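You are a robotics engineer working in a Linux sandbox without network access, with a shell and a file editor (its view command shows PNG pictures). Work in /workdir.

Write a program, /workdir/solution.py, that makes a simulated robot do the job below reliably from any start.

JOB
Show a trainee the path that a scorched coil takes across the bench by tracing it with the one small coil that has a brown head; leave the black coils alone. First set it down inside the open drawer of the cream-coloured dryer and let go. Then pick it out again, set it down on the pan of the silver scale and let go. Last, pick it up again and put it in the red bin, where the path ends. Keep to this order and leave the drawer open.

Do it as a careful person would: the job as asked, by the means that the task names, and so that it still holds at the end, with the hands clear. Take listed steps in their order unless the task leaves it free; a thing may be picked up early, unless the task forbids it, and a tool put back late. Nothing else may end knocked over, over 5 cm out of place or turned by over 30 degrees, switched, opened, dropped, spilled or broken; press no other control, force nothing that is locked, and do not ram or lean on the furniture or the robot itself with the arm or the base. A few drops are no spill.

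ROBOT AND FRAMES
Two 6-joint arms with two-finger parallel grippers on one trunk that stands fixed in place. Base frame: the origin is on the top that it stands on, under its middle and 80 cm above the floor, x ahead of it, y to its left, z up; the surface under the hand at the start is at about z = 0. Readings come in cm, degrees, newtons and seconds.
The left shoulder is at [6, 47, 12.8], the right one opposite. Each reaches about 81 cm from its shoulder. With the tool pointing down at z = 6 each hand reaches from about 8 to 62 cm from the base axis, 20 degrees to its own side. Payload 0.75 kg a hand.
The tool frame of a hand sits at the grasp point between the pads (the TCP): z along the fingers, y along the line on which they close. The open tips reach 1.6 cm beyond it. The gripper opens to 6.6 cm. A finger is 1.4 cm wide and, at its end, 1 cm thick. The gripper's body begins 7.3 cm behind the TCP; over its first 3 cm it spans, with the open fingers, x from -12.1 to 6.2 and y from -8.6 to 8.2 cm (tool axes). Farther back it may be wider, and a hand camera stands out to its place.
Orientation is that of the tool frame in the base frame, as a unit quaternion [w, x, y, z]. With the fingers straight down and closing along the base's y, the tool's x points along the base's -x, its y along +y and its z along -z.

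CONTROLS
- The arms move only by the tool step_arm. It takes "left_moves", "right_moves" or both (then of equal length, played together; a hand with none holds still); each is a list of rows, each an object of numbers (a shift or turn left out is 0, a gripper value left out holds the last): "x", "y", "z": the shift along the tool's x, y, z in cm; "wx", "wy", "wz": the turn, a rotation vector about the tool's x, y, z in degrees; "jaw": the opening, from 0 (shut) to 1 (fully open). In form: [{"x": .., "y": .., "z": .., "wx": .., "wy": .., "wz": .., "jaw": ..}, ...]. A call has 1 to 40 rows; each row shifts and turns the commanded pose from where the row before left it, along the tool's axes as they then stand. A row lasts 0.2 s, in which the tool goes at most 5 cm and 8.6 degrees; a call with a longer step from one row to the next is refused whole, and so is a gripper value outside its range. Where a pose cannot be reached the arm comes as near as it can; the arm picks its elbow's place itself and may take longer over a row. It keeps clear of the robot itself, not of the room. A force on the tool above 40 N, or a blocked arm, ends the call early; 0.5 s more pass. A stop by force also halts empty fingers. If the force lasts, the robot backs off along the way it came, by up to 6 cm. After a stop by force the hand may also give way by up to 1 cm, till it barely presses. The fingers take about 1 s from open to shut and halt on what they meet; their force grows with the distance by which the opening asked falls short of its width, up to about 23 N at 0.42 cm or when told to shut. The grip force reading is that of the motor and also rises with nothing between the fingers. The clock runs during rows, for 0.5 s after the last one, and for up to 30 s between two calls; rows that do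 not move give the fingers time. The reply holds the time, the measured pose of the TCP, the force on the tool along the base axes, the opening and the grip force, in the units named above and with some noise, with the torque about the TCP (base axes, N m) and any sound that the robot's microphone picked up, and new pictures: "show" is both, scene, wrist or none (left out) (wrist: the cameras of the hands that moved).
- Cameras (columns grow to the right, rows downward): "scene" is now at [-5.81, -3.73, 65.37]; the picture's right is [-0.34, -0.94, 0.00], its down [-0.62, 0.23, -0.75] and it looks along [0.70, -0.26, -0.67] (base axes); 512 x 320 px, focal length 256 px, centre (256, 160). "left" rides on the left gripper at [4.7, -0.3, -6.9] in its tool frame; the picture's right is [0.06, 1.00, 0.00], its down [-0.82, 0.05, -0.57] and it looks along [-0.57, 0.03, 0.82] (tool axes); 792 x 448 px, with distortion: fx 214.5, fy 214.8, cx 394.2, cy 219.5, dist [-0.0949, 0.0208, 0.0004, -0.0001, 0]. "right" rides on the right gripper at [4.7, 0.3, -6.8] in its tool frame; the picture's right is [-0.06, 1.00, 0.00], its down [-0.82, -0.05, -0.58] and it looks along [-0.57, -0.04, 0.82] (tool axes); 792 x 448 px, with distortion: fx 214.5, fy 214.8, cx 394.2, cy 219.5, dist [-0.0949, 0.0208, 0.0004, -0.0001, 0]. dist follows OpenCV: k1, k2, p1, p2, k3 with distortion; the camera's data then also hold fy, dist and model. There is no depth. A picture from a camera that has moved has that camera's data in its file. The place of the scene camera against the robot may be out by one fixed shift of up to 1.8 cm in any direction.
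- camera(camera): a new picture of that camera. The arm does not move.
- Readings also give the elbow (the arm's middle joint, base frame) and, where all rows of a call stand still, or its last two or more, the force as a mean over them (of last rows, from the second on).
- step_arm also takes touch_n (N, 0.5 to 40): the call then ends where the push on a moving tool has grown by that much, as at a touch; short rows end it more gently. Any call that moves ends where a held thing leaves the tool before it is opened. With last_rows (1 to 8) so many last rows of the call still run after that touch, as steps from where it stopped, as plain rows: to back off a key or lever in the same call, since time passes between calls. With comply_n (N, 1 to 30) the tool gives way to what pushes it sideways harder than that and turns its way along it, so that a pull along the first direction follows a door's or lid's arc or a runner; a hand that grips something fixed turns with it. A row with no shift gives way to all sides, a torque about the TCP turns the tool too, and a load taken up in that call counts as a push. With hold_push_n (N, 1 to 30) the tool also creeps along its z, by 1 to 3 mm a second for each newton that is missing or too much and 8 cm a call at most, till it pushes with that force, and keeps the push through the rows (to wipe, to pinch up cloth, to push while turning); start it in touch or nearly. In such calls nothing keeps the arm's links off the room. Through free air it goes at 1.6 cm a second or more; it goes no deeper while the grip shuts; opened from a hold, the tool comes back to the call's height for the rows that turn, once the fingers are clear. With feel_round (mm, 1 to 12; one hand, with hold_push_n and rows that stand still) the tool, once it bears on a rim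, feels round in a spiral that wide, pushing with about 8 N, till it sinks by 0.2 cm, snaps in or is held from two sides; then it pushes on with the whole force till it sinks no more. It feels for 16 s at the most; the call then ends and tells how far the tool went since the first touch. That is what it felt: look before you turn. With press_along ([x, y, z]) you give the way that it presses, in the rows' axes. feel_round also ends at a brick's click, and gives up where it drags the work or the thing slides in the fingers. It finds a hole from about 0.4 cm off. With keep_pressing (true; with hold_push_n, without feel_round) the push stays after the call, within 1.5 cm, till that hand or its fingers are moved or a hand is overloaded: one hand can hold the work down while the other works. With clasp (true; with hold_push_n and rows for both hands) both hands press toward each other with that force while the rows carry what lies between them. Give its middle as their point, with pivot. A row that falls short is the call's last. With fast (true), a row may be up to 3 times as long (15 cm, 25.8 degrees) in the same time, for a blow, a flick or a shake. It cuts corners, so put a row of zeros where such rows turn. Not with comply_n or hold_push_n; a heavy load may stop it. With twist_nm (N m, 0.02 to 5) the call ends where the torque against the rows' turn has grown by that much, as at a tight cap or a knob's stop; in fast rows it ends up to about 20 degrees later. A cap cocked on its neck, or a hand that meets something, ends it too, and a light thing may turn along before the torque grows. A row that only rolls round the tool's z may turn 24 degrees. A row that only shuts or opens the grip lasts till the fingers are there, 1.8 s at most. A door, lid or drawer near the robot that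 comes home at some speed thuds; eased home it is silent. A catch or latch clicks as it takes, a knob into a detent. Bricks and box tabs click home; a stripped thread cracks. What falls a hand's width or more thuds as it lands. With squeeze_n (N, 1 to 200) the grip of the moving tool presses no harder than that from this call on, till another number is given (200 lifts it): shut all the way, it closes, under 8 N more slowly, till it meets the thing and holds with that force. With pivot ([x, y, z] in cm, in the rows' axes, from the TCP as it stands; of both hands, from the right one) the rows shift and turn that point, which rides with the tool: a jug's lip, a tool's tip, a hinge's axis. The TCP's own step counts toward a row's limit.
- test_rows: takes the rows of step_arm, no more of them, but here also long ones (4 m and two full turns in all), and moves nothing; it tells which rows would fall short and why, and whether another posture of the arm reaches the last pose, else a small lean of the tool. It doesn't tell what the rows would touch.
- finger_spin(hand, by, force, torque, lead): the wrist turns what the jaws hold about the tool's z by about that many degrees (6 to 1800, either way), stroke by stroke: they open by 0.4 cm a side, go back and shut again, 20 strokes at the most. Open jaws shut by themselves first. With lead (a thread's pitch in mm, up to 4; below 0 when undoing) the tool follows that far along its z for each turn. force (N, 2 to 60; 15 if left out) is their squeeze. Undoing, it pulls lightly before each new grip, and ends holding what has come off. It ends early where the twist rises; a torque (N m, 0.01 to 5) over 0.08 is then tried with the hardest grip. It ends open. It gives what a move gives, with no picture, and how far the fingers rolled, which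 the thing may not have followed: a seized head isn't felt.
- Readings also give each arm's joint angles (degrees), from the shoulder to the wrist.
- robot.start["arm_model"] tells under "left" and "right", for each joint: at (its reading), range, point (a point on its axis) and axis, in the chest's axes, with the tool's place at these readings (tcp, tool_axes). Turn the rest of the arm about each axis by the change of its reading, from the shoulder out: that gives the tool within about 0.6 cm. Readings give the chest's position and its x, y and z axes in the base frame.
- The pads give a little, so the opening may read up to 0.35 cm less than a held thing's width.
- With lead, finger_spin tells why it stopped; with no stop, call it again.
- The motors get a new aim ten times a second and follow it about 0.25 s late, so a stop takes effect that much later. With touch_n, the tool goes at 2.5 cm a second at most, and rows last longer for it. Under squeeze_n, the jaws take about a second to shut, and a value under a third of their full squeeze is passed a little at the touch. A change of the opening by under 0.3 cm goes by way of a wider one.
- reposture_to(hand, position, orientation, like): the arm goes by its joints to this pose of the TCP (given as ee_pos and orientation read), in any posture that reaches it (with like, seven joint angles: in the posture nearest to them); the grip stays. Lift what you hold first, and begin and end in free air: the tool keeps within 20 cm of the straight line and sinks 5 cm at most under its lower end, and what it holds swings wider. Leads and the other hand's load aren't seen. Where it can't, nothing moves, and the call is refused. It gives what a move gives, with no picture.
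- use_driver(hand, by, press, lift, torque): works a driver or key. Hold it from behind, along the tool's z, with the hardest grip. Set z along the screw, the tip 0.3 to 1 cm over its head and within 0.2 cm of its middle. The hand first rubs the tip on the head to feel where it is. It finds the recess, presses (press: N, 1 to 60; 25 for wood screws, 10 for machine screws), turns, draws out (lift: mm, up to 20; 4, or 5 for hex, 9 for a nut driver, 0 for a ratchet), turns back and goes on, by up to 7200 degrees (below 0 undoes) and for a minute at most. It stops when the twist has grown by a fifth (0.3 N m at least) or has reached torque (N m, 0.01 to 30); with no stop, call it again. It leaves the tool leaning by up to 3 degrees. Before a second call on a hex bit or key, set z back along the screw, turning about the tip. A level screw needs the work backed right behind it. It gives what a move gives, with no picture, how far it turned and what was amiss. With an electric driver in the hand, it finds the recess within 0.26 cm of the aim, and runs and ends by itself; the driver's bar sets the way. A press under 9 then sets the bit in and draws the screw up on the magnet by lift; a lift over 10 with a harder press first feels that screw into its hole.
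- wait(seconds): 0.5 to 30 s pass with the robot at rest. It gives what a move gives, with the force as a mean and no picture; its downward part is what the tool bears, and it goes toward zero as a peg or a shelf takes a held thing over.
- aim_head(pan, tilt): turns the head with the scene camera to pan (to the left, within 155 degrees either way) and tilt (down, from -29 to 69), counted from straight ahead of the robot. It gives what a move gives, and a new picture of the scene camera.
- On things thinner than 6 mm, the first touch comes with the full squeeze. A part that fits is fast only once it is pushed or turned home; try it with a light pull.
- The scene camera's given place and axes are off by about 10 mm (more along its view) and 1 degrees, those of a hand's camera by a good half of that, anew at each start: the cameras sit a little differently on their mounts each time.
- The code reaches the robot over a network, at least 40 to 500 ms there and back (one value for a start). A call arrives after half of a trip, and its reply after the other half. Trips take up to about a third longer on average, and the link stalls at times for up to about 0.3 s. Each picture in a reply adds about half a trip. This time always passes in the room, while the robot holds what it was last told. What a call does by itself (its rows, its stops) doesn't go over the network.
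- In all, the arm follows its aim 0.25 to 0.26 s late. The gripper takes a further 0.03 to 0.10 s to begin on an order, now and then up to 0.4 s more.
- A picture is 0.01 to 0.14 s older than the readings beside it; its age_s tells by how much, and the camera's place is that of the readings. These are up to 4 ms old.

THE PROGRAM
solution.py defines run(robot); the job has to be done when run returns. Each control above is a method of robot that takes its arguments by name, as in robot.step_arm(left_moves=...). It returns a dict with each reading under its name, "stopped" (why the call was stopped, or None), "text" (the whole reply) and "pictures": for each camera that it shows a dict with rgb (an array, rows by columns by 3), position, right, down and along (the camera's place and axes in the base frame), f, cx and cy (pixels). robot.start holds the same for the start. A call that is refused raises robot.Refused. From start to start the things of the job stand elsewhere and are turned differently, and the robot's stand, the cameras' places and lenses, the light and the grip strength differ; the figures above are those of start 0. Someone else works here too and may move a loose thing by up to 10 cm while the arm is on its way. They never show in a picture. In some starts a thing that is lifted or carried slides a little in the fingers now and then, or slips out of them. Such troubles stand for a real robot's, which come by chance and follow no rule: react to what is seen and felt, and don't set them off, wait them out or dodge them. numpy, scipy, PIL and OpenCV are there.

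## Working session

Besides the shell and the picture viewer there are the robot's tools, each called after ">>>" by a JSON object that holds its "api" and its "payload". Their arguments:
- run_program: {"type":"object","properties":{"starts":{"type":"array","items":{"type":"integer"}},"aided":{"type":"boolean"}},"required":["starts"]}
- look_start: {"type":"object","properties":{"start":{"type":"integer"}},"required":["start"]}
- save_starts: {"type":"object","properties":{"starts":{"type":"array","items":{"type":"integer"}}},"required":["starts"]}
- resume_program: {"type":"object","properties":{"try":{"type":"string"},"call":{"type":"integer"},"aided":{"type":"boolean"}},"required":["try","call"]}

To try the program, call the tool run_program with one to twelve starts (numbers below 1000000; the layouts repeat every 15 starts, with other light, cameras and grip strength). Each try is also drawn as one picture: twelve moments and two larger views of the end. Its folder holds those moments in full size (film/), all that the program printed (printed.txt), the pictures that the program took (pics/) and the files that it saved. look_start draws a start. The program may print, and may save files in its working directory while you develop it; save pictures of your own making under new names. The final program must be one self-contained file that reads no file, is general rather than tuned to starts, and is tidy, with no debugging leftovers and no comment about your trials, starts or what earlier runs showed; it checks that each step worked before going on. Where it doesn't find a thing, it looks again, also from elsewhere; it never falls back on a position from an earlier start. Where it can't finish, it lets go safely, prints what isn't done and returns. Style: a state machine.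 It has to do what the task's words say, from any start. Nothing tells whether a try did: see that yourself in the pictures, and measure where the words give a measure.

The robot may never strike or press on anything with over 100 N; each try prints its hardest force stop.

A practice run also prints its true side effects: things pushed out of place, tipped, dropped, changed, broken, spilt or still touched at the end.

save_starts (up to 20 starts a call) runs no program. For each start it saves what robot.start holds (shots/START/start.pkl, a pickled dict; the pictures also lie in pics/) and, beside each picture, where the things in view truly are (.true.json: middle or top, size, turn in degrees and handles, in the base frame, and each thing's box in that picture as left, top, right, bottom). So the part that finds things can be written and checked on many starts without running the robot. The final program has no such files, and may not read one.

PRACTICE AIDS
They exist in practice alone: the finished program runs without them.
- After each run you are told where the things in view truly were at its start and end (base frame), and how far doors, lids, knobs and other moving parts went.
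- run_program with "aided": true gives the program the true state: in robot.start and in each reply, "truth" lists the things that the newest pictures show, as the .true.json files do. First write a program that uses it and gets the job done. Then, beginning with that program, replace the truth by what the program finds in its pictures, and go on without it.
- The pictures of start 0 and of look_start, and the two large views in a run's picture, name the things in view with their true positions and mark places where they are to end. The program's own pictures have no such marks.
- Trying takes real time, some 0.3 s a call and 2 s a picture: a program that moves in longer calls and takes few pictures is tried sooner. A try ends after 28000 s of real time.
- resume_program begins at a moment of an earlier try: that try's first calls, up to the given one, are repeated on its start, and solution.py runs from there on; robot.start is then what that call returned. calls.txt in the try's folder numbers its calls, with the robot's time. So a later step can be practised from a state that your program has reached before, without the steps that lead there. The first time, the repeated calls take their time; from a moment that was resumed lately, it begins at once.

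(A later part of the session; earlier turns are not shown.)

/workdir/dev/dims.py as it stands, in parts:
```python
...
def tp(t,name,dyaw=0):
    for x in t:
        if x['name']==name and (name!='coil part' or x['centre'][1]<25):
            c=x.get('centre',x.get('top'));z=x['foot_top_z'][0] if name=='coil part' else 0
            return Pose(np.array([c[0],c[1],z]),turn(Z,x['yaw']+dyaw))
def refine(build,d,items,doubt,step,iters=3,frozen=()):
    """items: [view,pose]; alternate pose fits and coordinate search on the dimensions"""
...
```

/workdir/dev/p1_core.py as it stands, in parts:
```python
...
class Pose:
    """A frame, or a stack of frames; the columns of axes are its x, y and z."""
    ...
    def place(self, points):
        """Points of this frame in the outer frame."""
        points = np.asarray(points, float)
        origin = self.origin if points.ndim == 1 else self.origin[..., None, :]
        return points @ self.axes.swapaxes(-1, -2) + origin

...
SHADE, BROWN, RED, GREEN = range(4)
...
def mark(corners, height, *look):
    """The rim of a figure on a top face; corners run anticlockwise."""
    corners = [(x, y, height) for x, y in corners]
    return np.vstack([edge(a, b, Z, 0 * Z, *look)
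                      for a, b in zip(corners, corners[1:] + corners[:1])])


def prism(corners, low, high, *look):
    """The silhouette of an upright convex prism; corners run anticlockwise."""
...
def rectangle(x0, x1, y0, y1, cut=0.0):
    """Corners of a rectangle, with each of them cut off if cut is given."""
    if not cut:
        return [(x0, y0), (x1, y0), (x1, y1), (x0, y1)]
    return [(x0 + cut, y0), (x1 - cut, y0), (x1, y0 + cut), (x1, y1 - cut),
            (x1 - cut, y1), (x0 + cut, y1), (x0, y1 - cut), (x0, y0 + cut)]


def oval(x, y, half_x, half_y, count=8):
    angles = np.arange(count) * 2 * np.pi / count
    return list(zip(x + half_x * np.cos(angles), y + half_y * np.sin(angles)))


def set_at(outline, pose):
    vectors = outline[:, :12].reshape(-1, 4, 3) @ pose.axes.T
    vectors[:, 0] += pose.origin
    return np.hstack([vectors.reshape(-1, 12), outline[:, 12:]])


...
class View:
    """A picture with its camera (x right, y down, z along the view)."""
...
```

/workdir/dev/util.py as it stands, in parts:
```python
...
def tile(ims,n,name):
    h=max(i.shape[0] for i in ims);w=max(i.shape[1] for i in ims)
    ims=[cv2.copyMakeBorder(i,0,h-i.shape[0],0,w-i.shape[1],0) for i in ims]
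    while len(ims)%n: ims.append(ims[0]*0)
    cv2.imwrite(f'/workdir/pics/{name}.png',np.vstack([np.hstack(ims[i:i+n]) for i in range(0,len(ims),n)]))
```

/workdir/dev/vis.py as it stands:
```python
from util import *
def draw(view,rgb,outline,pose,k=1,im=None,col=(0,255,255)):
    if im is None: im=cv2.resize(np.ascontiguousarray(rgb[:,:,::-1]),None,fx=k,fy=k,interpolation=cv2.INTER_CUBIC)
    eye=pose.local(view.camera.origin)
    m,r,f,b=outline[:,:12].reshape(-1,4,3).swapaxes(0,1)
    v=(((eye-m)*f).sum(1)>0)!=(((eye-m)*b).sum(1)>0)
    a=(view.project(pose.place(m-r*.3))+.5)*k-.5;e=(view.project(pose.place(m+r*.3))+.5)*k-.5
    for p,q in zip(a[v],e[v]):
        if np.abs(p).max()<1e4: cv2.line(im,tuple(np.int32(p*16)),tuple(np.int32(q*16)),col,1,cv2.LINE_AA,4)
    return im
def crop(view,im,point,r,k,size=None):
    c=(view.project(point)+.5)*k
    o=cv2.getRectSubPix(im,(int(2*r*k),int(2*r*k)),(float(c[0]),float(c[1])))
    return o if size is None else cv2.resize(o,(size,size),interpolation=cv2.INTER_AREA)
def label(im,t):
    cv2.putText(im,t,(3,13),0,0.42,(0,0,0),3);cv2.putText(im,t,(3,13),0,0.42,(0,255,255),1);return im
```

>>> {"api": "run_program", "payload": {"starts": [15,16,17,19,21,23,25,27,28,29], "aided": true}}

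```text
start 15: the program ran to its end; ended at 9 s after 4 calls; force stops 0; side effects: none; picture: runs/007_start15/film.png
truly, at the start (base frame, cm): coil part middle [29.2, -22.0, 3.4], turned 73.0 degrees; dryer drawer tray top [35.0, -49.0, 3.0], turned -90.0 degrees; parts scale pan top [60.6, -25.5, 1.8], turned -90.0 degrees; reject bin middle [46.9, 0.5, 2.5], turned -138.0 degrees; coil part middle [29.5, 42.9, 14.2], turned -91.0 degrees; coil part middle [29.7, 55.0, 14.2], turned -91.0 degrees; coil part middle [38.4, 48.8, 14.2], turned -92.0 degrees; dryer power switch middle [48.0, -40.5, 15.6], turned to 0.0 degrees (shut 0.0, open 90.0); dryer heat switch middle [48.0, -49.0, 15.6], turned to 0.0 degrees (shut 0.0, open 90.0); coil part middle [29.8, 61.2, 14.2], turned -90.0 degrees; coil part middle [38.2, 36.6, 14.2], turned -91.0 degrees; coil part middle [38.7, 61.0, 14.2], turned -91.0 degrees; coil part middle [47.2, 48.6, 14.2], turned -91.0 degrees; coil part middle [47.1, 42.5, 14.2], turned -91.0 degrees; coil part middle [47.3, 54.7, 14.2], turned -91.0 degrees; dryer start button middle [48.0, -57.5, 14.6], slid to -0.0 (shut 0.0, open 0.4)
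truly, at the end (base frame, cm): coil part middle [29.2, -22.0, 3.4], turned 73.0 degrees; dryer drawer tray top [35.0, -49.0, 3.0], turned -90.0 degrees; parts scale pan top [60.6, -25.5, 1.8], turned -90.0 degrees; reject bin middle [46.9, 0.5, 2.5], turned -138.0 degrees; coil part middle [29.5, 42.9, 14.2], turned -91.0 degrees; coil part middle [29.7, 55.0, 14.2], turned -91.0 degrees; coil part middle [38.4, 48.8, 14.2], turned -92.0 degrees; coil part middle [29.8, 61.2, 14.2], turned -90.0 degrees; coil part middle [38.2, 36.6, 14.2], turned -91.0 degrees; coil part middle [38.7, 61.0, 14.2], turned -91.0 degrees; coil part middle [47.2, 48.6, 14.2], turned -91.0 degrees; coil part middle [47.1, 42.5, 14.2], turned -91.0 degrees; coil part middle [47.3, 54.7, 14.2], turned -91.0 degrees; coil part middle [47.0, 36.5, 14.2], turned -91.0 degrees; dryer heat switch middle [48.0, -49.0, 15.6], turned to 0.0 degrees (shut 0.0, open 90.0); dryer power switch middle [48.0, -40.5, 15.6], turned to 0.0 degrees (shut 0.0, open 90.0)
truly, parts that move: dryer power switch turns from 0 (shut) to 90 (open) degrees: 0 at the start, 0 to 0 on the way, 0 at the end; dryer heat switch turns from 0 (shut) to 90 (open) degrees: 0 at the start, 0 to 0 on the way, 0 at the end; dryer start button slides from 0 (shut) to 4 (open) mm: -0 at the start, -0 to -0 on the way, -0 at the end
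right [  0.   34.7  42.3   0.1   0.4 -45.2] [-0.2, -22.9, 0.0, 85.8, 0.4, 72.0, -0.2]

start 16: the program ran to its end; ended at 10 s after 4 calls; force stops 0; side effects: none; picture: runs/007_start16/film.png
truly, at the start (base frame, cm): coil part middle [1.7, -31.0, 3.4], turned 66.0 degrees; dryer drawer tray top [35.0, -49.0, 3.0], turned -90.0 degrees; parts scale pan top [33.5, -25.5, 1.8], turned -90.0 degrees; reject bin middle [22.7, -7.5, 2.5], turned 58.0 degrees; coil part middle [38.4, 48.8, 14.2], turned -92.0 degrees; coil part middle [47.2, 48.6, 14.2], turned -91.0 degrees; coil part middle [47.1, 42.5, 14.2], turned -91.0 degrees; coil part middle [47.3, 54.7, 14.2], turned -91.0 degrees; coil part middle [29.5, 42.9, 14.2], turned -91.0 degrees; coil part middle [38.2, 36.6, 14.2], turned -91.0 degrees; coil part middle [47.0, 36.5, 14.2], turned -91.0 degrees; rework tray middle [45.0, 48.5, 6.0], turned -91.0 degrees; coil part middle [38.7, 61.0, 14.2], turned -91.0 degrees; coil part middle [47.4, 60.9, 14.2], turned -91.0 degrees; coil part middle [38.4, 74.0, 14.2], turned -90.0 degrees; coil part middle [42.8, 74.0, 14.2], turned -90.0 degrees
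truly, at the end (base frame, cm): coil part middle [1.7, -31.0, 3.4], turned 66.0 degrees; dryer drawer tray top [35.0, -49.0, 3.0], turned -90.0 degrees; parts scale pan top [33.5, -25.5, 1.8], turned -90.0 degrees; reject bin middle [22.7, -7.5, 2.5], turned 58.0 degrees; coil part middle [38.4, 48.8, 14.2], turned -92.0 degrees; coil part middle [47.2, 48.6, 14.2], turned -91.0 degrees; coil part middle [47.1, 42.5, 14.2], turned -91.0 degrees; coil part middle [47.3, 54.7, 14.2], turned -91.0 degrees; coil part middle [38.2, 36.6, 14.2], turned -91.0 degrees; rework tray middle [45.0, 48.5, 6.0], turned -91.0 degrees; coil part middle [47.0, 36.5, 14.2], turned -91.0 degrees; coil part middle [38.7, 61.0, 14.2], turned -91.0 degrees; coil part middle [47.4, 60.9, 14.2], turned -91.0 degrees; coil part middle [38.4, 74.0, 14.2], turned -90.0 degrees; coil part middle [42.8, 74.0, 14.2], turned -90.0 degrees; dryer heat switch middle [48.0, -49.0, 15.6], turned to 0.0 degrees (shut 0.0, open 90.0)
truly, parts that move: dryer heat switch turns from 0 (shut) to 90 (open) degrees: 0 at the start, 0 to 0 on the way, 0 at the end
right [  0.   34.7  41.8  -0.3   0.6 -44.7] [-0.4, -23.0, 0.0, 86.8, 0.9, 71.5, -0.2]

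start 17: the program ran to its end; ended at 9 s after 4 calls; force stops 0; side effects: none; picture: runs/007_start17/film.png
truly, at the start (base frame, cm): coil part middle [0.8, -31.4, 3.4], turned 79.0 degrees; dryer drawer tray top [35.0, -49.0, 3.0], turned -90.0 degrees; parts scale pan top [38.6, -25.5, 1.8], turned -90.0 degrees; reject bin middle [13.8, -12.3, 2.5], turned -120.0 degrees; coil part middle [29.5, 42.9, 14.2], turned -91.0 degrees; coil part middle [29.7, 55.1, 14.2], turned -91.0 degrees; coil part middle [38.4, 48.8, 14.2], turned -92.0 degrees; coil part middle [29.8, 61.2, 14.2], turned -90.0 degrees; coil part middle [38.2, 36.6, 14.2], turned -91.0 degrees; dryer power switch middle [48.0, -40.5, 15.6], turned to 0.0 degrees (shut 0.0, open 90.0); coil part middle [38.6, 61.0, 14.2], turned -91.0 degrees; dryer heat switch middle [48.0, -49.0, 15.6], turned to 0.0 degrees (shut 0.0, open 90.0); coil part middle [47.2, 48.6, 14.2], turned -91.0 degrees; coil part middle [47.1, 42.6, 14.2], turned -91.0 degrees; coil part middle [47.3, 54.7, 14.2], turned -91.0 degrees; coil part middle [47.0, 36.5, 14.2], turned -91.0 degrees
truly, at the end (base frame, cm): coil part middle [0.8, -31.4, 3.4], turned 79.0 degrees; dryer drawer tray top [35.0, -49.0, 3.0], turned -90.0 degrees; parts scale pan top [38.6, -25.5, 1.8], turned -90.0 degrees; reject bin middle [13.8, -12.3, 2.5], turned -120.0 degrees; coil part middle [29.5, 42.9, 14.2], turned -91.0 degrees; coil part middle [29.7, 55.1, 14.2], turned -91.0 degrees; coil part middle [38.4, 48.8, 14.2], turned -92.0 degrees; coil part middle [29.8, 61.2, 14.2], turned -90.0 degrees; coil part middle [38.2, 36.6, 14.2], turned -91.0 degrees; coil part middle [38.6, 61.0, 14.2],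 turned -91.0 degrees; coil part middle [47.2, 48.6, 14.2], turned -91.0 degrees; coil part middle [47.1, 42.6, 14.2], turned -91.0 degrees; coil part middle [47.3, 54.7, 14.2], turned -91.0 degrees; dryer heat switch middle [48.0, -49.0, 15.6], turned to 0.0 degrees (shut 0.0, open 90.0); coil part middle [47.0, 36.5, 14.2], turned -91.0 degrees; dryer power switch middle [48.0, -40.5, 15.6], turned to 0.0 degrees (shut 0.0, open 90.0)
truly, parts that move: dryer power switch turns from 0 (shut) to 90 (open) degrees: 0 at the start, 0 to 0 on the way, 0 at the end; dryer heat switch turns from 0 (shut) to 90 (open) degrees: 0 at the start, 0 to 0 on the way, 0 at the end
right [ -0.1  34.6  42.   -0.    0.3 -44.8] [-0.4, -23.1, 0.0, 86.4, 0.5, 72.0, -0.3]

start 19: the program ran to its end; ended at 9 s after 4 calls; force stops 0; side effects: none; picture: runs/007_start19/film.png
truly, at the start (base frame, cm): coil part middle [8.0, -16.7, 3.4], turned 132.0 degrees; dryer drawer tray top [35.0, -34.0, 3.0], turned -90.0 degrees; parts scale pan top [33.1, -10.5, 1.8], turned -90.0 degrees; reject bin middle [8.4, 17.1, 2.5], turned -22.0 degrees; coil part middle [38.2, 51.6, 14.2], turned -91.0 degrees; coil part middle [47.0, 51.5, 14.2], turned -91.0 degrees; dryer heat switch middle [48.0, -34.0, 15.6], turned to 0.0 degrees (shut 0.0, open 90.0); dryer start button middle [48.0, -42.5, 14.6], slid to -0.0 (shut 0.0, open 0.4); coil part middle [29.5, 57.9, 14.2], turned -91.0 degrees; dryer power switch middle [48.0, -25.5, 15.6], turned to 0.0 degrees (shut 0.0, open 90.0); coil part middle [38.4, 63.8, 14.2], turned -92.0 degrees; press ram middle [28.5, 33.1, 16.8], slid to -0.0 (shut 0.0, open 3.1); dryer drawer middle [30.5, -34.0, 4.9], slid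 to 16.0 (shut 0.0, open 16.0); press lever middle [29.8, 29.0, 27.8], turned to -0.0 degrees (shut 0.0, open 65.0); rework tray middle [45.0, 63.5, 6.0], turned -91.0 degrees; coil part middle [47.3, 69.7, 14.2], turned -91.0 degrees
truly, at the end (base frame, cm): coil part middle [8.0, -16.7, 3.4], turned 132.0 degrees; dryer drawer tray top [35.0, -34.0, 3.0], turned -90.0 degrees; parts scale pan top [33.1, -10.5, 1.8], turned -90.0 degrees; reject bin middle [8.4, 17.1, 2.5], turned -22.0 degrees; coil part middle [38.2, 51.6, 14.2], turned -91.0 degrees; coil part middle [47.0, 51.5, 14.2], turned -91.0 degrees; coil part middle [29.5, 57.9, 14.2], turned -91.0 degrees; coil part middle [38.4, 63.8, 14.2], turned -92.0 degrees; rework tray middle [45.0, 63.5, 6.0], turned -91.0 degrees; coil part middle [47.3, 69.7, 14.2], turned -91.0 degrees; coil part middle [29.7, 70.1, 14.2], turned -91.0 degrees; dryer start button middle [48.0, -42.5, 14.6], slid to -0.0 (shut 0.0, open 0.4); coil part middle [38.6, 76.0, 14.2], turned -91.0 degrees; dryer heat switch middle [48.0, -34.0, 15.6], turned to 0.0 degrees (shut 0.0, open 90.0); coil part middle [47.4, 75.9, 14.2], turned -91.0 degrees; coil part middle [29.8, 76.2, 14.2], turned -90.0 degrees
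truly, parts that move: dryer heat switch turns from 0 (shut) to 90 (open) degrees: 0 at the start, 0 to 0 on the way, 0 at the end; dryer start button slides from 0 (shut) to 4 (open) mm: -0 at the start, -0 to -0 on the way, -0 at the end; dryer power switch turns from 0 (shut) to 90 (open) degrees: 0 at the start, 0 to 0 on the way, 0 at the end; press ram slides from 0 (shut) to 31 (open) mm: -0 at the start, -0 to -0 on the way, -0 at the end; dryer drawer slides from 0 (shut) to 160 (open) mm: 160 at the start, 160 to 160 on the way, 160 at the end; press lever turns from 0 (shut) to 65 (open) degrees: -0 at the start, -0 to -0 on the way, -0 at the end
right [  0.2  34.9  42.3  -0.3   0.5 -44.8] [-0.2, -22.4, 0.0, 85.3, 0.7, 72.3, 0.0]

start 21: the program ran to its end; ended at 8 s after 4 calls; force stops 0; side effects: none; picture: runs/007_start21/film.png
truly, at the start (base frame, cm): coil part middle [19.1, -32.4, 3.4], turned -7.0 degrees; dryer drawer tray top [35.0, -49.0, 3.0], turned -90.0 degrees; parts scale pan top [56.7, -25.5, 1.8], turned -90.0 degrees; reject bin middle [53.8, -5.8, 2.5], turned -154.0 degrees; coil part middle [38.4, 48.8, 14.2], turned -92.0 degrees; coil part middle [47.2, 48.6, 14.2], turned -91.0 degrees; coil part middle [47.1, 42.6, 14.2], turned -91.0 degrees; coil part middle [47.3, 54.7, 14.2], turned -91.0 degrees; coil part middle [29.5, 42.9, 14.2], turned -91.0 degrees; coil part middle [38.2, 36.6, 14.2], turned -91.0 degrees; coil part middle [29.7, 55.1, 14.2], turned -91.0 degrees; coil part middle [38.6, 61.0, 14.2], turned -91.0 degrees; coil part middle [47.0, 36.5, 14.2], turned -91.0 degrees; dryer power switch middle [48.0, -40.5, 15.6], turned to 0.0 degrees (shut 0.0, open 90.0); coil part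 middle [29.8, 61.2, 14.2], turned -90.0 degrees; rework tray middle [45.0, 48.5, 6.0], turned -91.0 degrees
truly, at the end (base frame, cm): coil part middle [19.1, -32.4, 3.4], turned -7.0 degrees; dryer drawer tray top [35.0, -49.0, 3.0], turned -90.0 degrees; parts scale pan top [56.7, -25.5, 1.8], turned -90.0 degrees; reject bin middle [53.8, -5.8, 2.5], turned -154.0 degrees; coil part middle [38.4, 48.8, 14.2], turned -92.0 degrees; coil part middle [47.2, 48.6, 14.2], turned -91.0 degrees; coil part middle [47.1, 42.6, 14.2], turned -91.0 degrees; coil part middle [47.3, 54.7, 14.2], turned -91.0 degrees; coil part middle [38.2, 36.6, 14.2], turned -91.0 degrees; coil part middle [29.5, 42.9, 14.2], turned -91.0 degrees; coil part middle [29.7, 55.1, 14.2], turned -91.0 degrees; coil part middle [38.6, 61.0, 14.2], turned -91.0 degrees; coil part middle [29.8, 61.2, 14.2], turned -90.0 degrees; rework tray middle [45.0, 48.5, 6.0], turned -91.0 degrees; tenth test probe middle [38.4, 74.0, 28.0], slid to -0.0 (shut 0.0, open 0.6); dryer heat switch middle [48.0, -49.0, 15.6], turned to 0.0 degrees (shut 0.0, open 90.0)
truly, parts that move: dryer power switch turns from 0 (shut) to 90 (open) degrees: 0 at the start, 0 to 0 on the way, 0 at the end; tenth test probe slides from 0 (shut) to 6 (open) mm: -0 at the start, -0 to -0 on the way, -0 at the end; dryer heat switch turns from 0 (shut) to 90 (open) degrees: 0 at the start, 0 to 0 on the way, 0 at the end
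right [  0.2  34.6  42.   -0.3   0.3 -45. ] [0.0, -23.3, 0.0, 86.7, 0.4, 71.5, 0.1]

start 23: the program ran to its end; ended at 11 s after 4 calls; force stops 0; side effects: none; picture: runs/007_start23/film.png
truly, at the start (base frame, cm): coil part middle [10.2, -22.1, 3.4], turned 83.0 degrees; dryer drawer tray top [35.0, -49.0, 3.0], turned -90.0 degrees; parts scale pan top [38.7, -25.5, 1.8], turned -90.0 degrees; reject bin middle [21.6, 4.2, 2.5], turned 169.0 degrees; coil part middle [38.4, 48.8, 14.2], turned -92.0 degrees; coil part middle [47.2, 48.6, 14.2], turned -91.0 degrees; coil part middle [47.1, 42.5, 14.2], turned -91.0 degrees; coil part middle [47.3, 54.7, 14.2], turned -91.0 degrees; coil part middle [29.5, 42.9, 14.2], turned -91.0 degrees; coil part middle [38.2, 36.6, 14.2], turned -91.0 degrees; coil part middle [29.7, 55.0, 14.2], turned -91.0 degrees; coil part middle [47.0, 36.5, 14.2], turned -91.0 degrees; coil part middle [38.7, 61.0, 14.2], turned -91.0 degrees; rework tray middle [45.0, 48.5, 6.0], turned -91.0 degrees; coil part middle [47.4, 60.9, 14.2], turned -91.0 degrees; coil part middle [29.8, 61.2, 14.2], turned -90.0 degrees
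truly, at the end (base frame, cm): coil part middle [10.2, -22.1, 3.4], turned 83.0 degrees; dryer drawer tray top [35.0, -49.0, 3.0], turned -90.0 degrees; parts scale pan top [38.7, -25.5, 1.8], turned -90.0 degrees; reject bin middle [21.6, 4.2, 2.5], turned 169.0 degrees; coil part middle [38.4, 48.8, 14.2], turned -92.0 degrees; coil part middle [47.2, 48.6, 14.2], turned -91.0 degrees; coil part middle [47.1, 42.5, 14.2], turned -91.0 degrees; coil part middle [47.3, 54.7, 14.2], turned -91.0 degrees; coil part middle [29.5, 42.9, 14.2], turned -91.0 degrees; coil part middle [38.2, 36.6, 14.2], turned -91.0 degrees; coil part middle [29.7, 55.0, 14.2], turned -91.0 degrees; coil part middle [38.7, 61.0, 14.2], turned -91.0 degrees; rework tray middle [45.0, 48.5, 6.0], turned -91.0 degrees; coil part middle [47.4, 60.9, 14.2], turned -91.0 degrees; coil part middle [29.8, 61.2, 14.2], turned -90.0 degrees; coil part middle [38.4, 74.0, 14.2], turned -90.0 degrees
right [ -0.1  34.7  42.4  -0.1   0.5 -45.5] [-0.6, -23.1, 0.0, 86.1, 0.7, 71.6, -0.3]

start 25: the program ran to its end; ended at 17 s after 5 calls; force stops 0; side effects: none; picture: runs/007_start25/film.png
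truly, at the start (base frame, cm): coil part middle [7.2, -6.0, 3.4], turned -54.0 degrees; dryer drawer tray top [35.0, -34.0, 3.0], turned -90.0 degrees; parts scale pan top [25.3, -10.5, 1.8], turned -90.0 degrees; reject bin middle [12.4, 13.4, 2.5], turned 91.0 degrees; dryer heat switch middle [48.0, -34.0, 15.6], turned to 0.0 degrees (shut 0.0, open 90.0); dryer power switch middle [48.0, -25.5, 15.6], turned to 0.0 degrees (shut 0.0, open 90.0); dryer start button middle [48.0, -42.5, 14.6], slid to -0.0 (shut 0.0, open 0.4); dryer drawer middle [30.5, -34.0, 4.9], slid to 16.0 (shut 0.0, open 16.0); parts scale middle [23.5, -10.5, 0.9], turned -90.0 degrees; pass bin middle [38.5, 15.0, 2.5], turned -90.0 degrees; press lever middle [29.9, 29.0, 27.8], turned to -0.0 degrees (shut 0.0, open 65.0); press ram middle [28.5, 33.0, 16.8], slid to -0.0 (shut 0.0, open 3.1); antistatic brush middle [27.0, -55.0, 1.7], turned -20.0 degrees; lid middle [55.0, -58.0, 10.6], turned -90.0 degrees; drying salt tub middle [55.0, -58.0, 5.4], turned -90.0 degrees; alcohol spray bottle trigger middle [31.0, -74.9, 18.0], turned to -0.0 degrees (shut 0.0, open 20.0)
truly, at the end (base frame, cm): coil part middle [7.2, -6.0, 3.4], turned -54.0 degrees; dryer drawer tray top [35.0, -34.0, 3.0], turned -90.0 degrees; parts scale pan top [25.3, -10.5, 1.8], turned -90.0 degrees; reject bin middle [12.4, 13.4, 2.5], turned 91.0 degrees; press lever middle [29.9, 29.0, 27.8], turned to -0.0 degrees (shut 0.0, open 65.0); dryer start button middle [48.0, -42.5, 14.6], slid to -0.0 (shut 0.0, open 0.4); dryer heat switch middle [48.0, -34.0, 15.6], turned to 0.0 degrees (shut 0.0, open 90.0); press ram middle [28.5, 33.0, 16.8], slid to -0.0 (shut 0.0, open 3.1); dryer power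 switch middle [48.0, -25.5, 15.6], turned to 0.0 degrees (shut 0.0, open 90.0); lid middle [55.0, -58.0, 10.6], turned -90.0 degrees; rework tray middle [45.0, 63.5, 6.0], turned -91.0 degrees; dryer drawer middle [30.5, -34.0, 4.9], slid to 16.0 (shut 0.0, open 16.0); drying salt tub middle [55.0, -58.0, 5.4], turned -90.0 degrees; alcohol spray bottle middle [30.0, -72.0, 11.2], turned 110.0 degrees; antistatic brush middle [27.0, -55.0, 1.7], turned -20.0 degrees
truly, parts that move: dryer heat switch turns from 0 (shut) to 90 (open) degrees: 0 at the start, 0 to 0 on the way, 0 at the end; dryer power switch turns from 0 (shut) to 90 (open) degrees: 0 at the start, 0 to 0 on the way, 0 at the end; dryer start button slides from 0 (shut) to 4 (open) mm: -0 at the start, -0 to -0 on the way, -0 at the end; dryer drawer slides from 0 (shut) to 160 (open) mm: 160 at the start, 160 to 160 on the way, 160 at the end; press lever turns from 0 (shut) to 65 (open) degrees: -0 at the start, -0 to -0 on the way, -0 at the end; press ram slides from 0 (shut) to 31 (open) mm: -0 at the start, -0 to -0 on the way, -0 at the end; alcohol spray bottle trigger turns from 0 (shut) to 20 (open) degrees: -0 at the start, -0 to -0 on the way, -0 at the end
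left [  0.8  35.3  41.5  -0.3  -1.7 -44.1] [-2.2, -21.8, 0.0, 86.3, 2.6, 71.5, -1.5]
right [ -0.1  34.6  42.6   0.    0.6 -45.5] [-0.6, -23.0, 0.0, 85.6, 0.9, 71.9, -0.5]

start 27: the program ran to its end; ended at 10 s after 4 calls; force stops 0; side effects: none; picture: runs/007_start27/film.png
truly, at the start (base frame, cm): coil part middle [9.4, -31.5, 3.4], turned -117.0 degrees; dryer drawer tray top [35.0, -49.0, 3.0], turned -90.0 degrees; parts scale pan top [27.1, -25.5, 1.8], turned -90.0 degrees; reject bin middle [15.1, 4.6, 2.5], turned 160.0 degrees; coil part middle [38.4, 48.8, 14.2], turned -92.0 degrees; coil part middle [47.2, 48.6, 14.2], turned -91.0 degrees; coil part middle [47.1, 42.5, 14.2], turned -91.0 degrees; coil part middle [47.3, 54.7, 14.2], turned -91.0 degrees; coil part middle [29.5, 42.9, 14.2], turned -91.0 degrees; coil part middle [38.2, 36.6, 14.2], turned -91.0 degrees; coil part middle [29.7, 55.0, 14.2], turned -91.0 degrees; coil part middle [38.7, 61.0, 14.2], turned -91.0 degrees; coil part middle [47.0, 36.5, 14.2], turned -91.0 degrees; dryer power switch middle [48.0, -40.5, 15.6], turned to 0.0 degrees (shut 0.0, open 90.0); coil part middle [29.8, 61.2, 14.2], turned -90.0 degrees; rework tray middle [45.0, 48.5, 6.0], turned -91.0 degrees
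truly, at the end (base frame, cm): coil part middle [9.4, -31.5, 3.4], turned -117.0 degrees; dryer drawer tray top [35.0, -49.0, 3.0], turned -90.0 degrees; parts scale pan top [27.1, -25.5, 1.8], turned -90.0 degrees; reject bin middle [15.1, 4.6, 2.5], turned 160.0 degrees; coil part middle [38.4, 48.8, 14.2], turned -92.0 degrees; coil part middle [47.2, 48.6, 14.2], turned -91.0 degrees; coil part middle [47.1, 42.5, 14.2], turned -91.0 degrees; coil part middle [47.3, 54.7, 14.2], turned -91.0 degrees; coil part middle [29.5, 42.9, 14.2], turned -91.0 degrees; coil part middle [38.2, 36.6, 14.2], turned -91.0 degrees; coil part middle [29.7, 55.0, 14.2], turned -91.0 degrees; coil part middle [38.7, 61.0, 14.2], turned -91.0 degrees; coil part middle [47.0, 36.5, 14.2], turned -91.0 degrees; coil part middle [29.8, 61.2, 14.2], turned -90.0 degrees; rework tray middle [45.0, 48.5, 6.0], turned -91.0 degrees; tenth test probe middle [38.4, 74.0, 28.0], slid to -0.0 (shut 0.0, open 0.6)
truly, parts that move: dryer power switch turns from 0 (shut) to 90 (open) degrees: 0 at the start, 0 to 0 on the way, 0 at the end; tenth test probe slides from 0 (shut) to 6 (open) mm: -0 at the start, -0 to -0 on the way, -0 at the end
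right [ -0.1  34.5  42.2   0.1   0.7 -45.2] [-0.6, -23.3, 0.0, 86.5, 1.0, 71.7, -0.6]

start 28: the program ran to its end; ended at 8 s after 4 calls; force stops 0; side effects: none; picture: runs/007_start28/film.png
truly, at the start (base frame, cm): coil part middle [11.2, -30.0, 3.4], turned 166.0 degrees; dryer drawer tray top [35.0, -49.0, 3.0], turned -90.0 degrees; parts scale pan top [31.7, -25.5, 1.8], turned -90.0 degrees; reject bin middle [23.9, -6.6, 2.5], turned 3.0 degrees; coil part middle [38.4, 48.8, 14.2], turned -92.0 degrees; coil part middle [47.2, 48.6, 14.2], turned -91.0 degrees; dryer power switch middle [48.0, -40.5, 15.6], turned to 0.0 degrees (shut 0.0, open 90.0); coil part middle [47.1, 42.5, 14.2], turned -91.0 degrees; dryer heat switch middle [48.0, -49.0, 15.6], turned to 0.0 degrees (shut 0.0, open 90.0); coil part middle [47.3, 54.7, 14.2], turned -91.0 degrees; coil part middle [38.2, 36.6, 14.2], turned -91.0 degrees; coil part middle [29.5, 42.9, 14.2], turned -91.0 degrees; coil part middle [29.7, 55.0, 14.2], turned -91.0 degrees; coil part middle [47.0, 36.5, 14.2], turned -91.0 degrees; coil part middle [38.7, 61.0, 14.2], turned -91.0 degrees; coil part middle [29.8, 61.2, 14.2], turned -90.0 degrees
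truly, at the end (base frame, cm): coil part middle [11.2, -30.0, 3.4], turned 166.0 degrees; dryer drawer tray top [35.0, -49.0, 3.0], turned -90.0 degrees; parts scale pan top [31.7, -25.5, 1.8], turned -90.0 degrees; reject bin middle [23.9, -6.6, 2.5], turned 3.0 degrees; coil part middle [38.4, 48.8, 14.2], turned -92.0 degrees; coil part middle [47.2, 48.6, 14.2], turned -91.0 degrees; coil part middle [47.1, 42.5, 14.2], turned -91.0 degrees; coil part middle [47.3, 54.7, 14.2], turned -91.0 degrees; coil part middle [38.2, 36.6, 14.2], turned -91.0 degrees; coil part middle [29.5, 42.9, 14.2], turned -91.0 degrees; coil part middle [29.7, 55.0, 14.2], turned -91.0 degrees; coil part middle [47.0, 36.5, 14.2], turned -91.0 degrees; coil part middle [38.7, 61.0, 14.2], turned -91.0 degrees; coil part middle [29.8, 61.2, 14.2], turned -90.0 degrees; rework tray middle [45.0, 48.5, 6.0], turned -91.0 degrees; dryer heat switch middle [48.0, -49.0, 15.6], turned to 0.0 degrees (shut 0.0, open 90.0)
truly, parts that move: dryer power switch turns from 0 (shut) to 90 (open) degrees: 0 at the start, 0 to 0 on the way, 0 at the end; dryer heat switch turns from 0 (shut) to 90 (open) degrees: 0 at the start, 0 to 0 on the way, 0 at the end
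right [  0.2  34.7  42.6  -0.3   0.1 -45.5] [0.1, -22.9, 0.0, 85.4, 0.2, 72.0, 0.3]

start 29: the simulator could not run this start; take another
```

```bash
cd /workdir && cat > dev/data.py <<'E'
import sys;sys.path.insert(0,'/workdir/dev')
from util import *
def surveys():
    out={}
    for s in[15,16,17,19,21,23,25,27,28]:
        L=pickle.load(open(f'/workdir/runs/007_start{s}/log.pkl','rb'));out[s]=(L[0],[r['pictures']['scene'] for r in L[1:]])
    for s in[3,5,7,9,11]:
        L=pickle.load(open(f'/workdir/runs/006_start{s}/log.pkl','rb'));out[s]=(L[0],[r['pictures']['scene'] for r in L[2:4]])
    return out
E
cat > t8.py <<'E'
import sys;sys.path.insert(0,'dev')
from dims import *
from data import surveys
PD=dict(x0=-6.,x1=10.5,w=6.8,h=1.8,dx=2,dy=4.2,dz=3.5,sx=.4,sy=2.4,lx=-3,ly=1.9,lz0=18.5,lz1=20.3,bx=0,by=-4.4,bz=33.5,br=2)
def press(d,sp=1.5):
    face=Pose(np.array([d['lx'],0,0]),np.array([-Y,Z,-X]).T)
    return np.vstack([prism(rectangle(d['x0'],d['x1'],-d['w'],d['w']),0,d['h'],SHADE,-1,sp),
      mark(rectangle(-d['sx'],d['sx'],-d['sy'],d['sy']),d['dz'],SHADE,-1,sp),
      set_at(mark(rectangle(-d['ly'],d['ly'],d['lz0'],d['lz1']),0,SHADE,1,sp),face),
      prism(oval(d['bx'],d['by'],d['br'],d['br']),d['bz']-.7,d['bz']+.7,SHADE,-1,sp)])
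items=[]
for s,(S,P) in surveys().items():
    y=tp(S['truth'],'dryer drawer tray',90).origin[1]
    v=View(P[1]);v.rgb=P[1]['rgb'];T=Pose(np.array([28.5,y+67,0]),np.eye(3));items.append([v,T,T])
refine(press,PD,items,[.8]*3+[.1]*3,1.2,5,frozen=('h','dx','dy'))
tile([crop(v,draw(v,np.uint8(255*(v.rgb/255)**.6),press(PD),p,3),p.place([0,0,15]),75,3,300) for v,p,T in items[:10]],5,'m1')
print(np.mean([p.origin-T.origin for v,p,T in items],0))
E
python t8.py
```

```text
0 [0.36 0.22 0.32 0.35 0.3  0.26 0.4  0.33 0.35 0.19 0.4  0.32 0.35 0.36] 0.361
1 [0.45 0.42 0.45 0.41 0.49 0.44 0.39 0.44 0.45 0.42 0.48 0.45 0.44 0.45] 0.459
2 [0.53 0.54 0.54 0.45 0.56 0.47 0.41 0.49 0.53 0.5  0.55 0.5  0.51 0.56] 0.515
3 [0.54 0.56 0.55 0.49 0.57 0.48 0.42 0.5  0.53 0.54 0.58 0.53 0.52 0.57] 0.526
4 [0.55 0.56 0.55 0.49 0.57 0.48 0.43 0.5  0.54 0.55 0.58 0.53 0.52 0.57] 0.533
{'x0': -5.7, 'x1': 10.74, 'w': 7.1, 'h': 1.8, 'dx': 2, 'dy': 4.2, 'dz': 3.08, 'sx': 0.7, 'sy': 0.6, 'lx': -1.8, 'ly': 1.9, 'lz0': 18.8, 'lz1': 21.02, 'bx': 0.0, 'by': -4.4, 'bz': 33.5, 'br': 2.0}
[ 0.45  0.41 -0.23]
```

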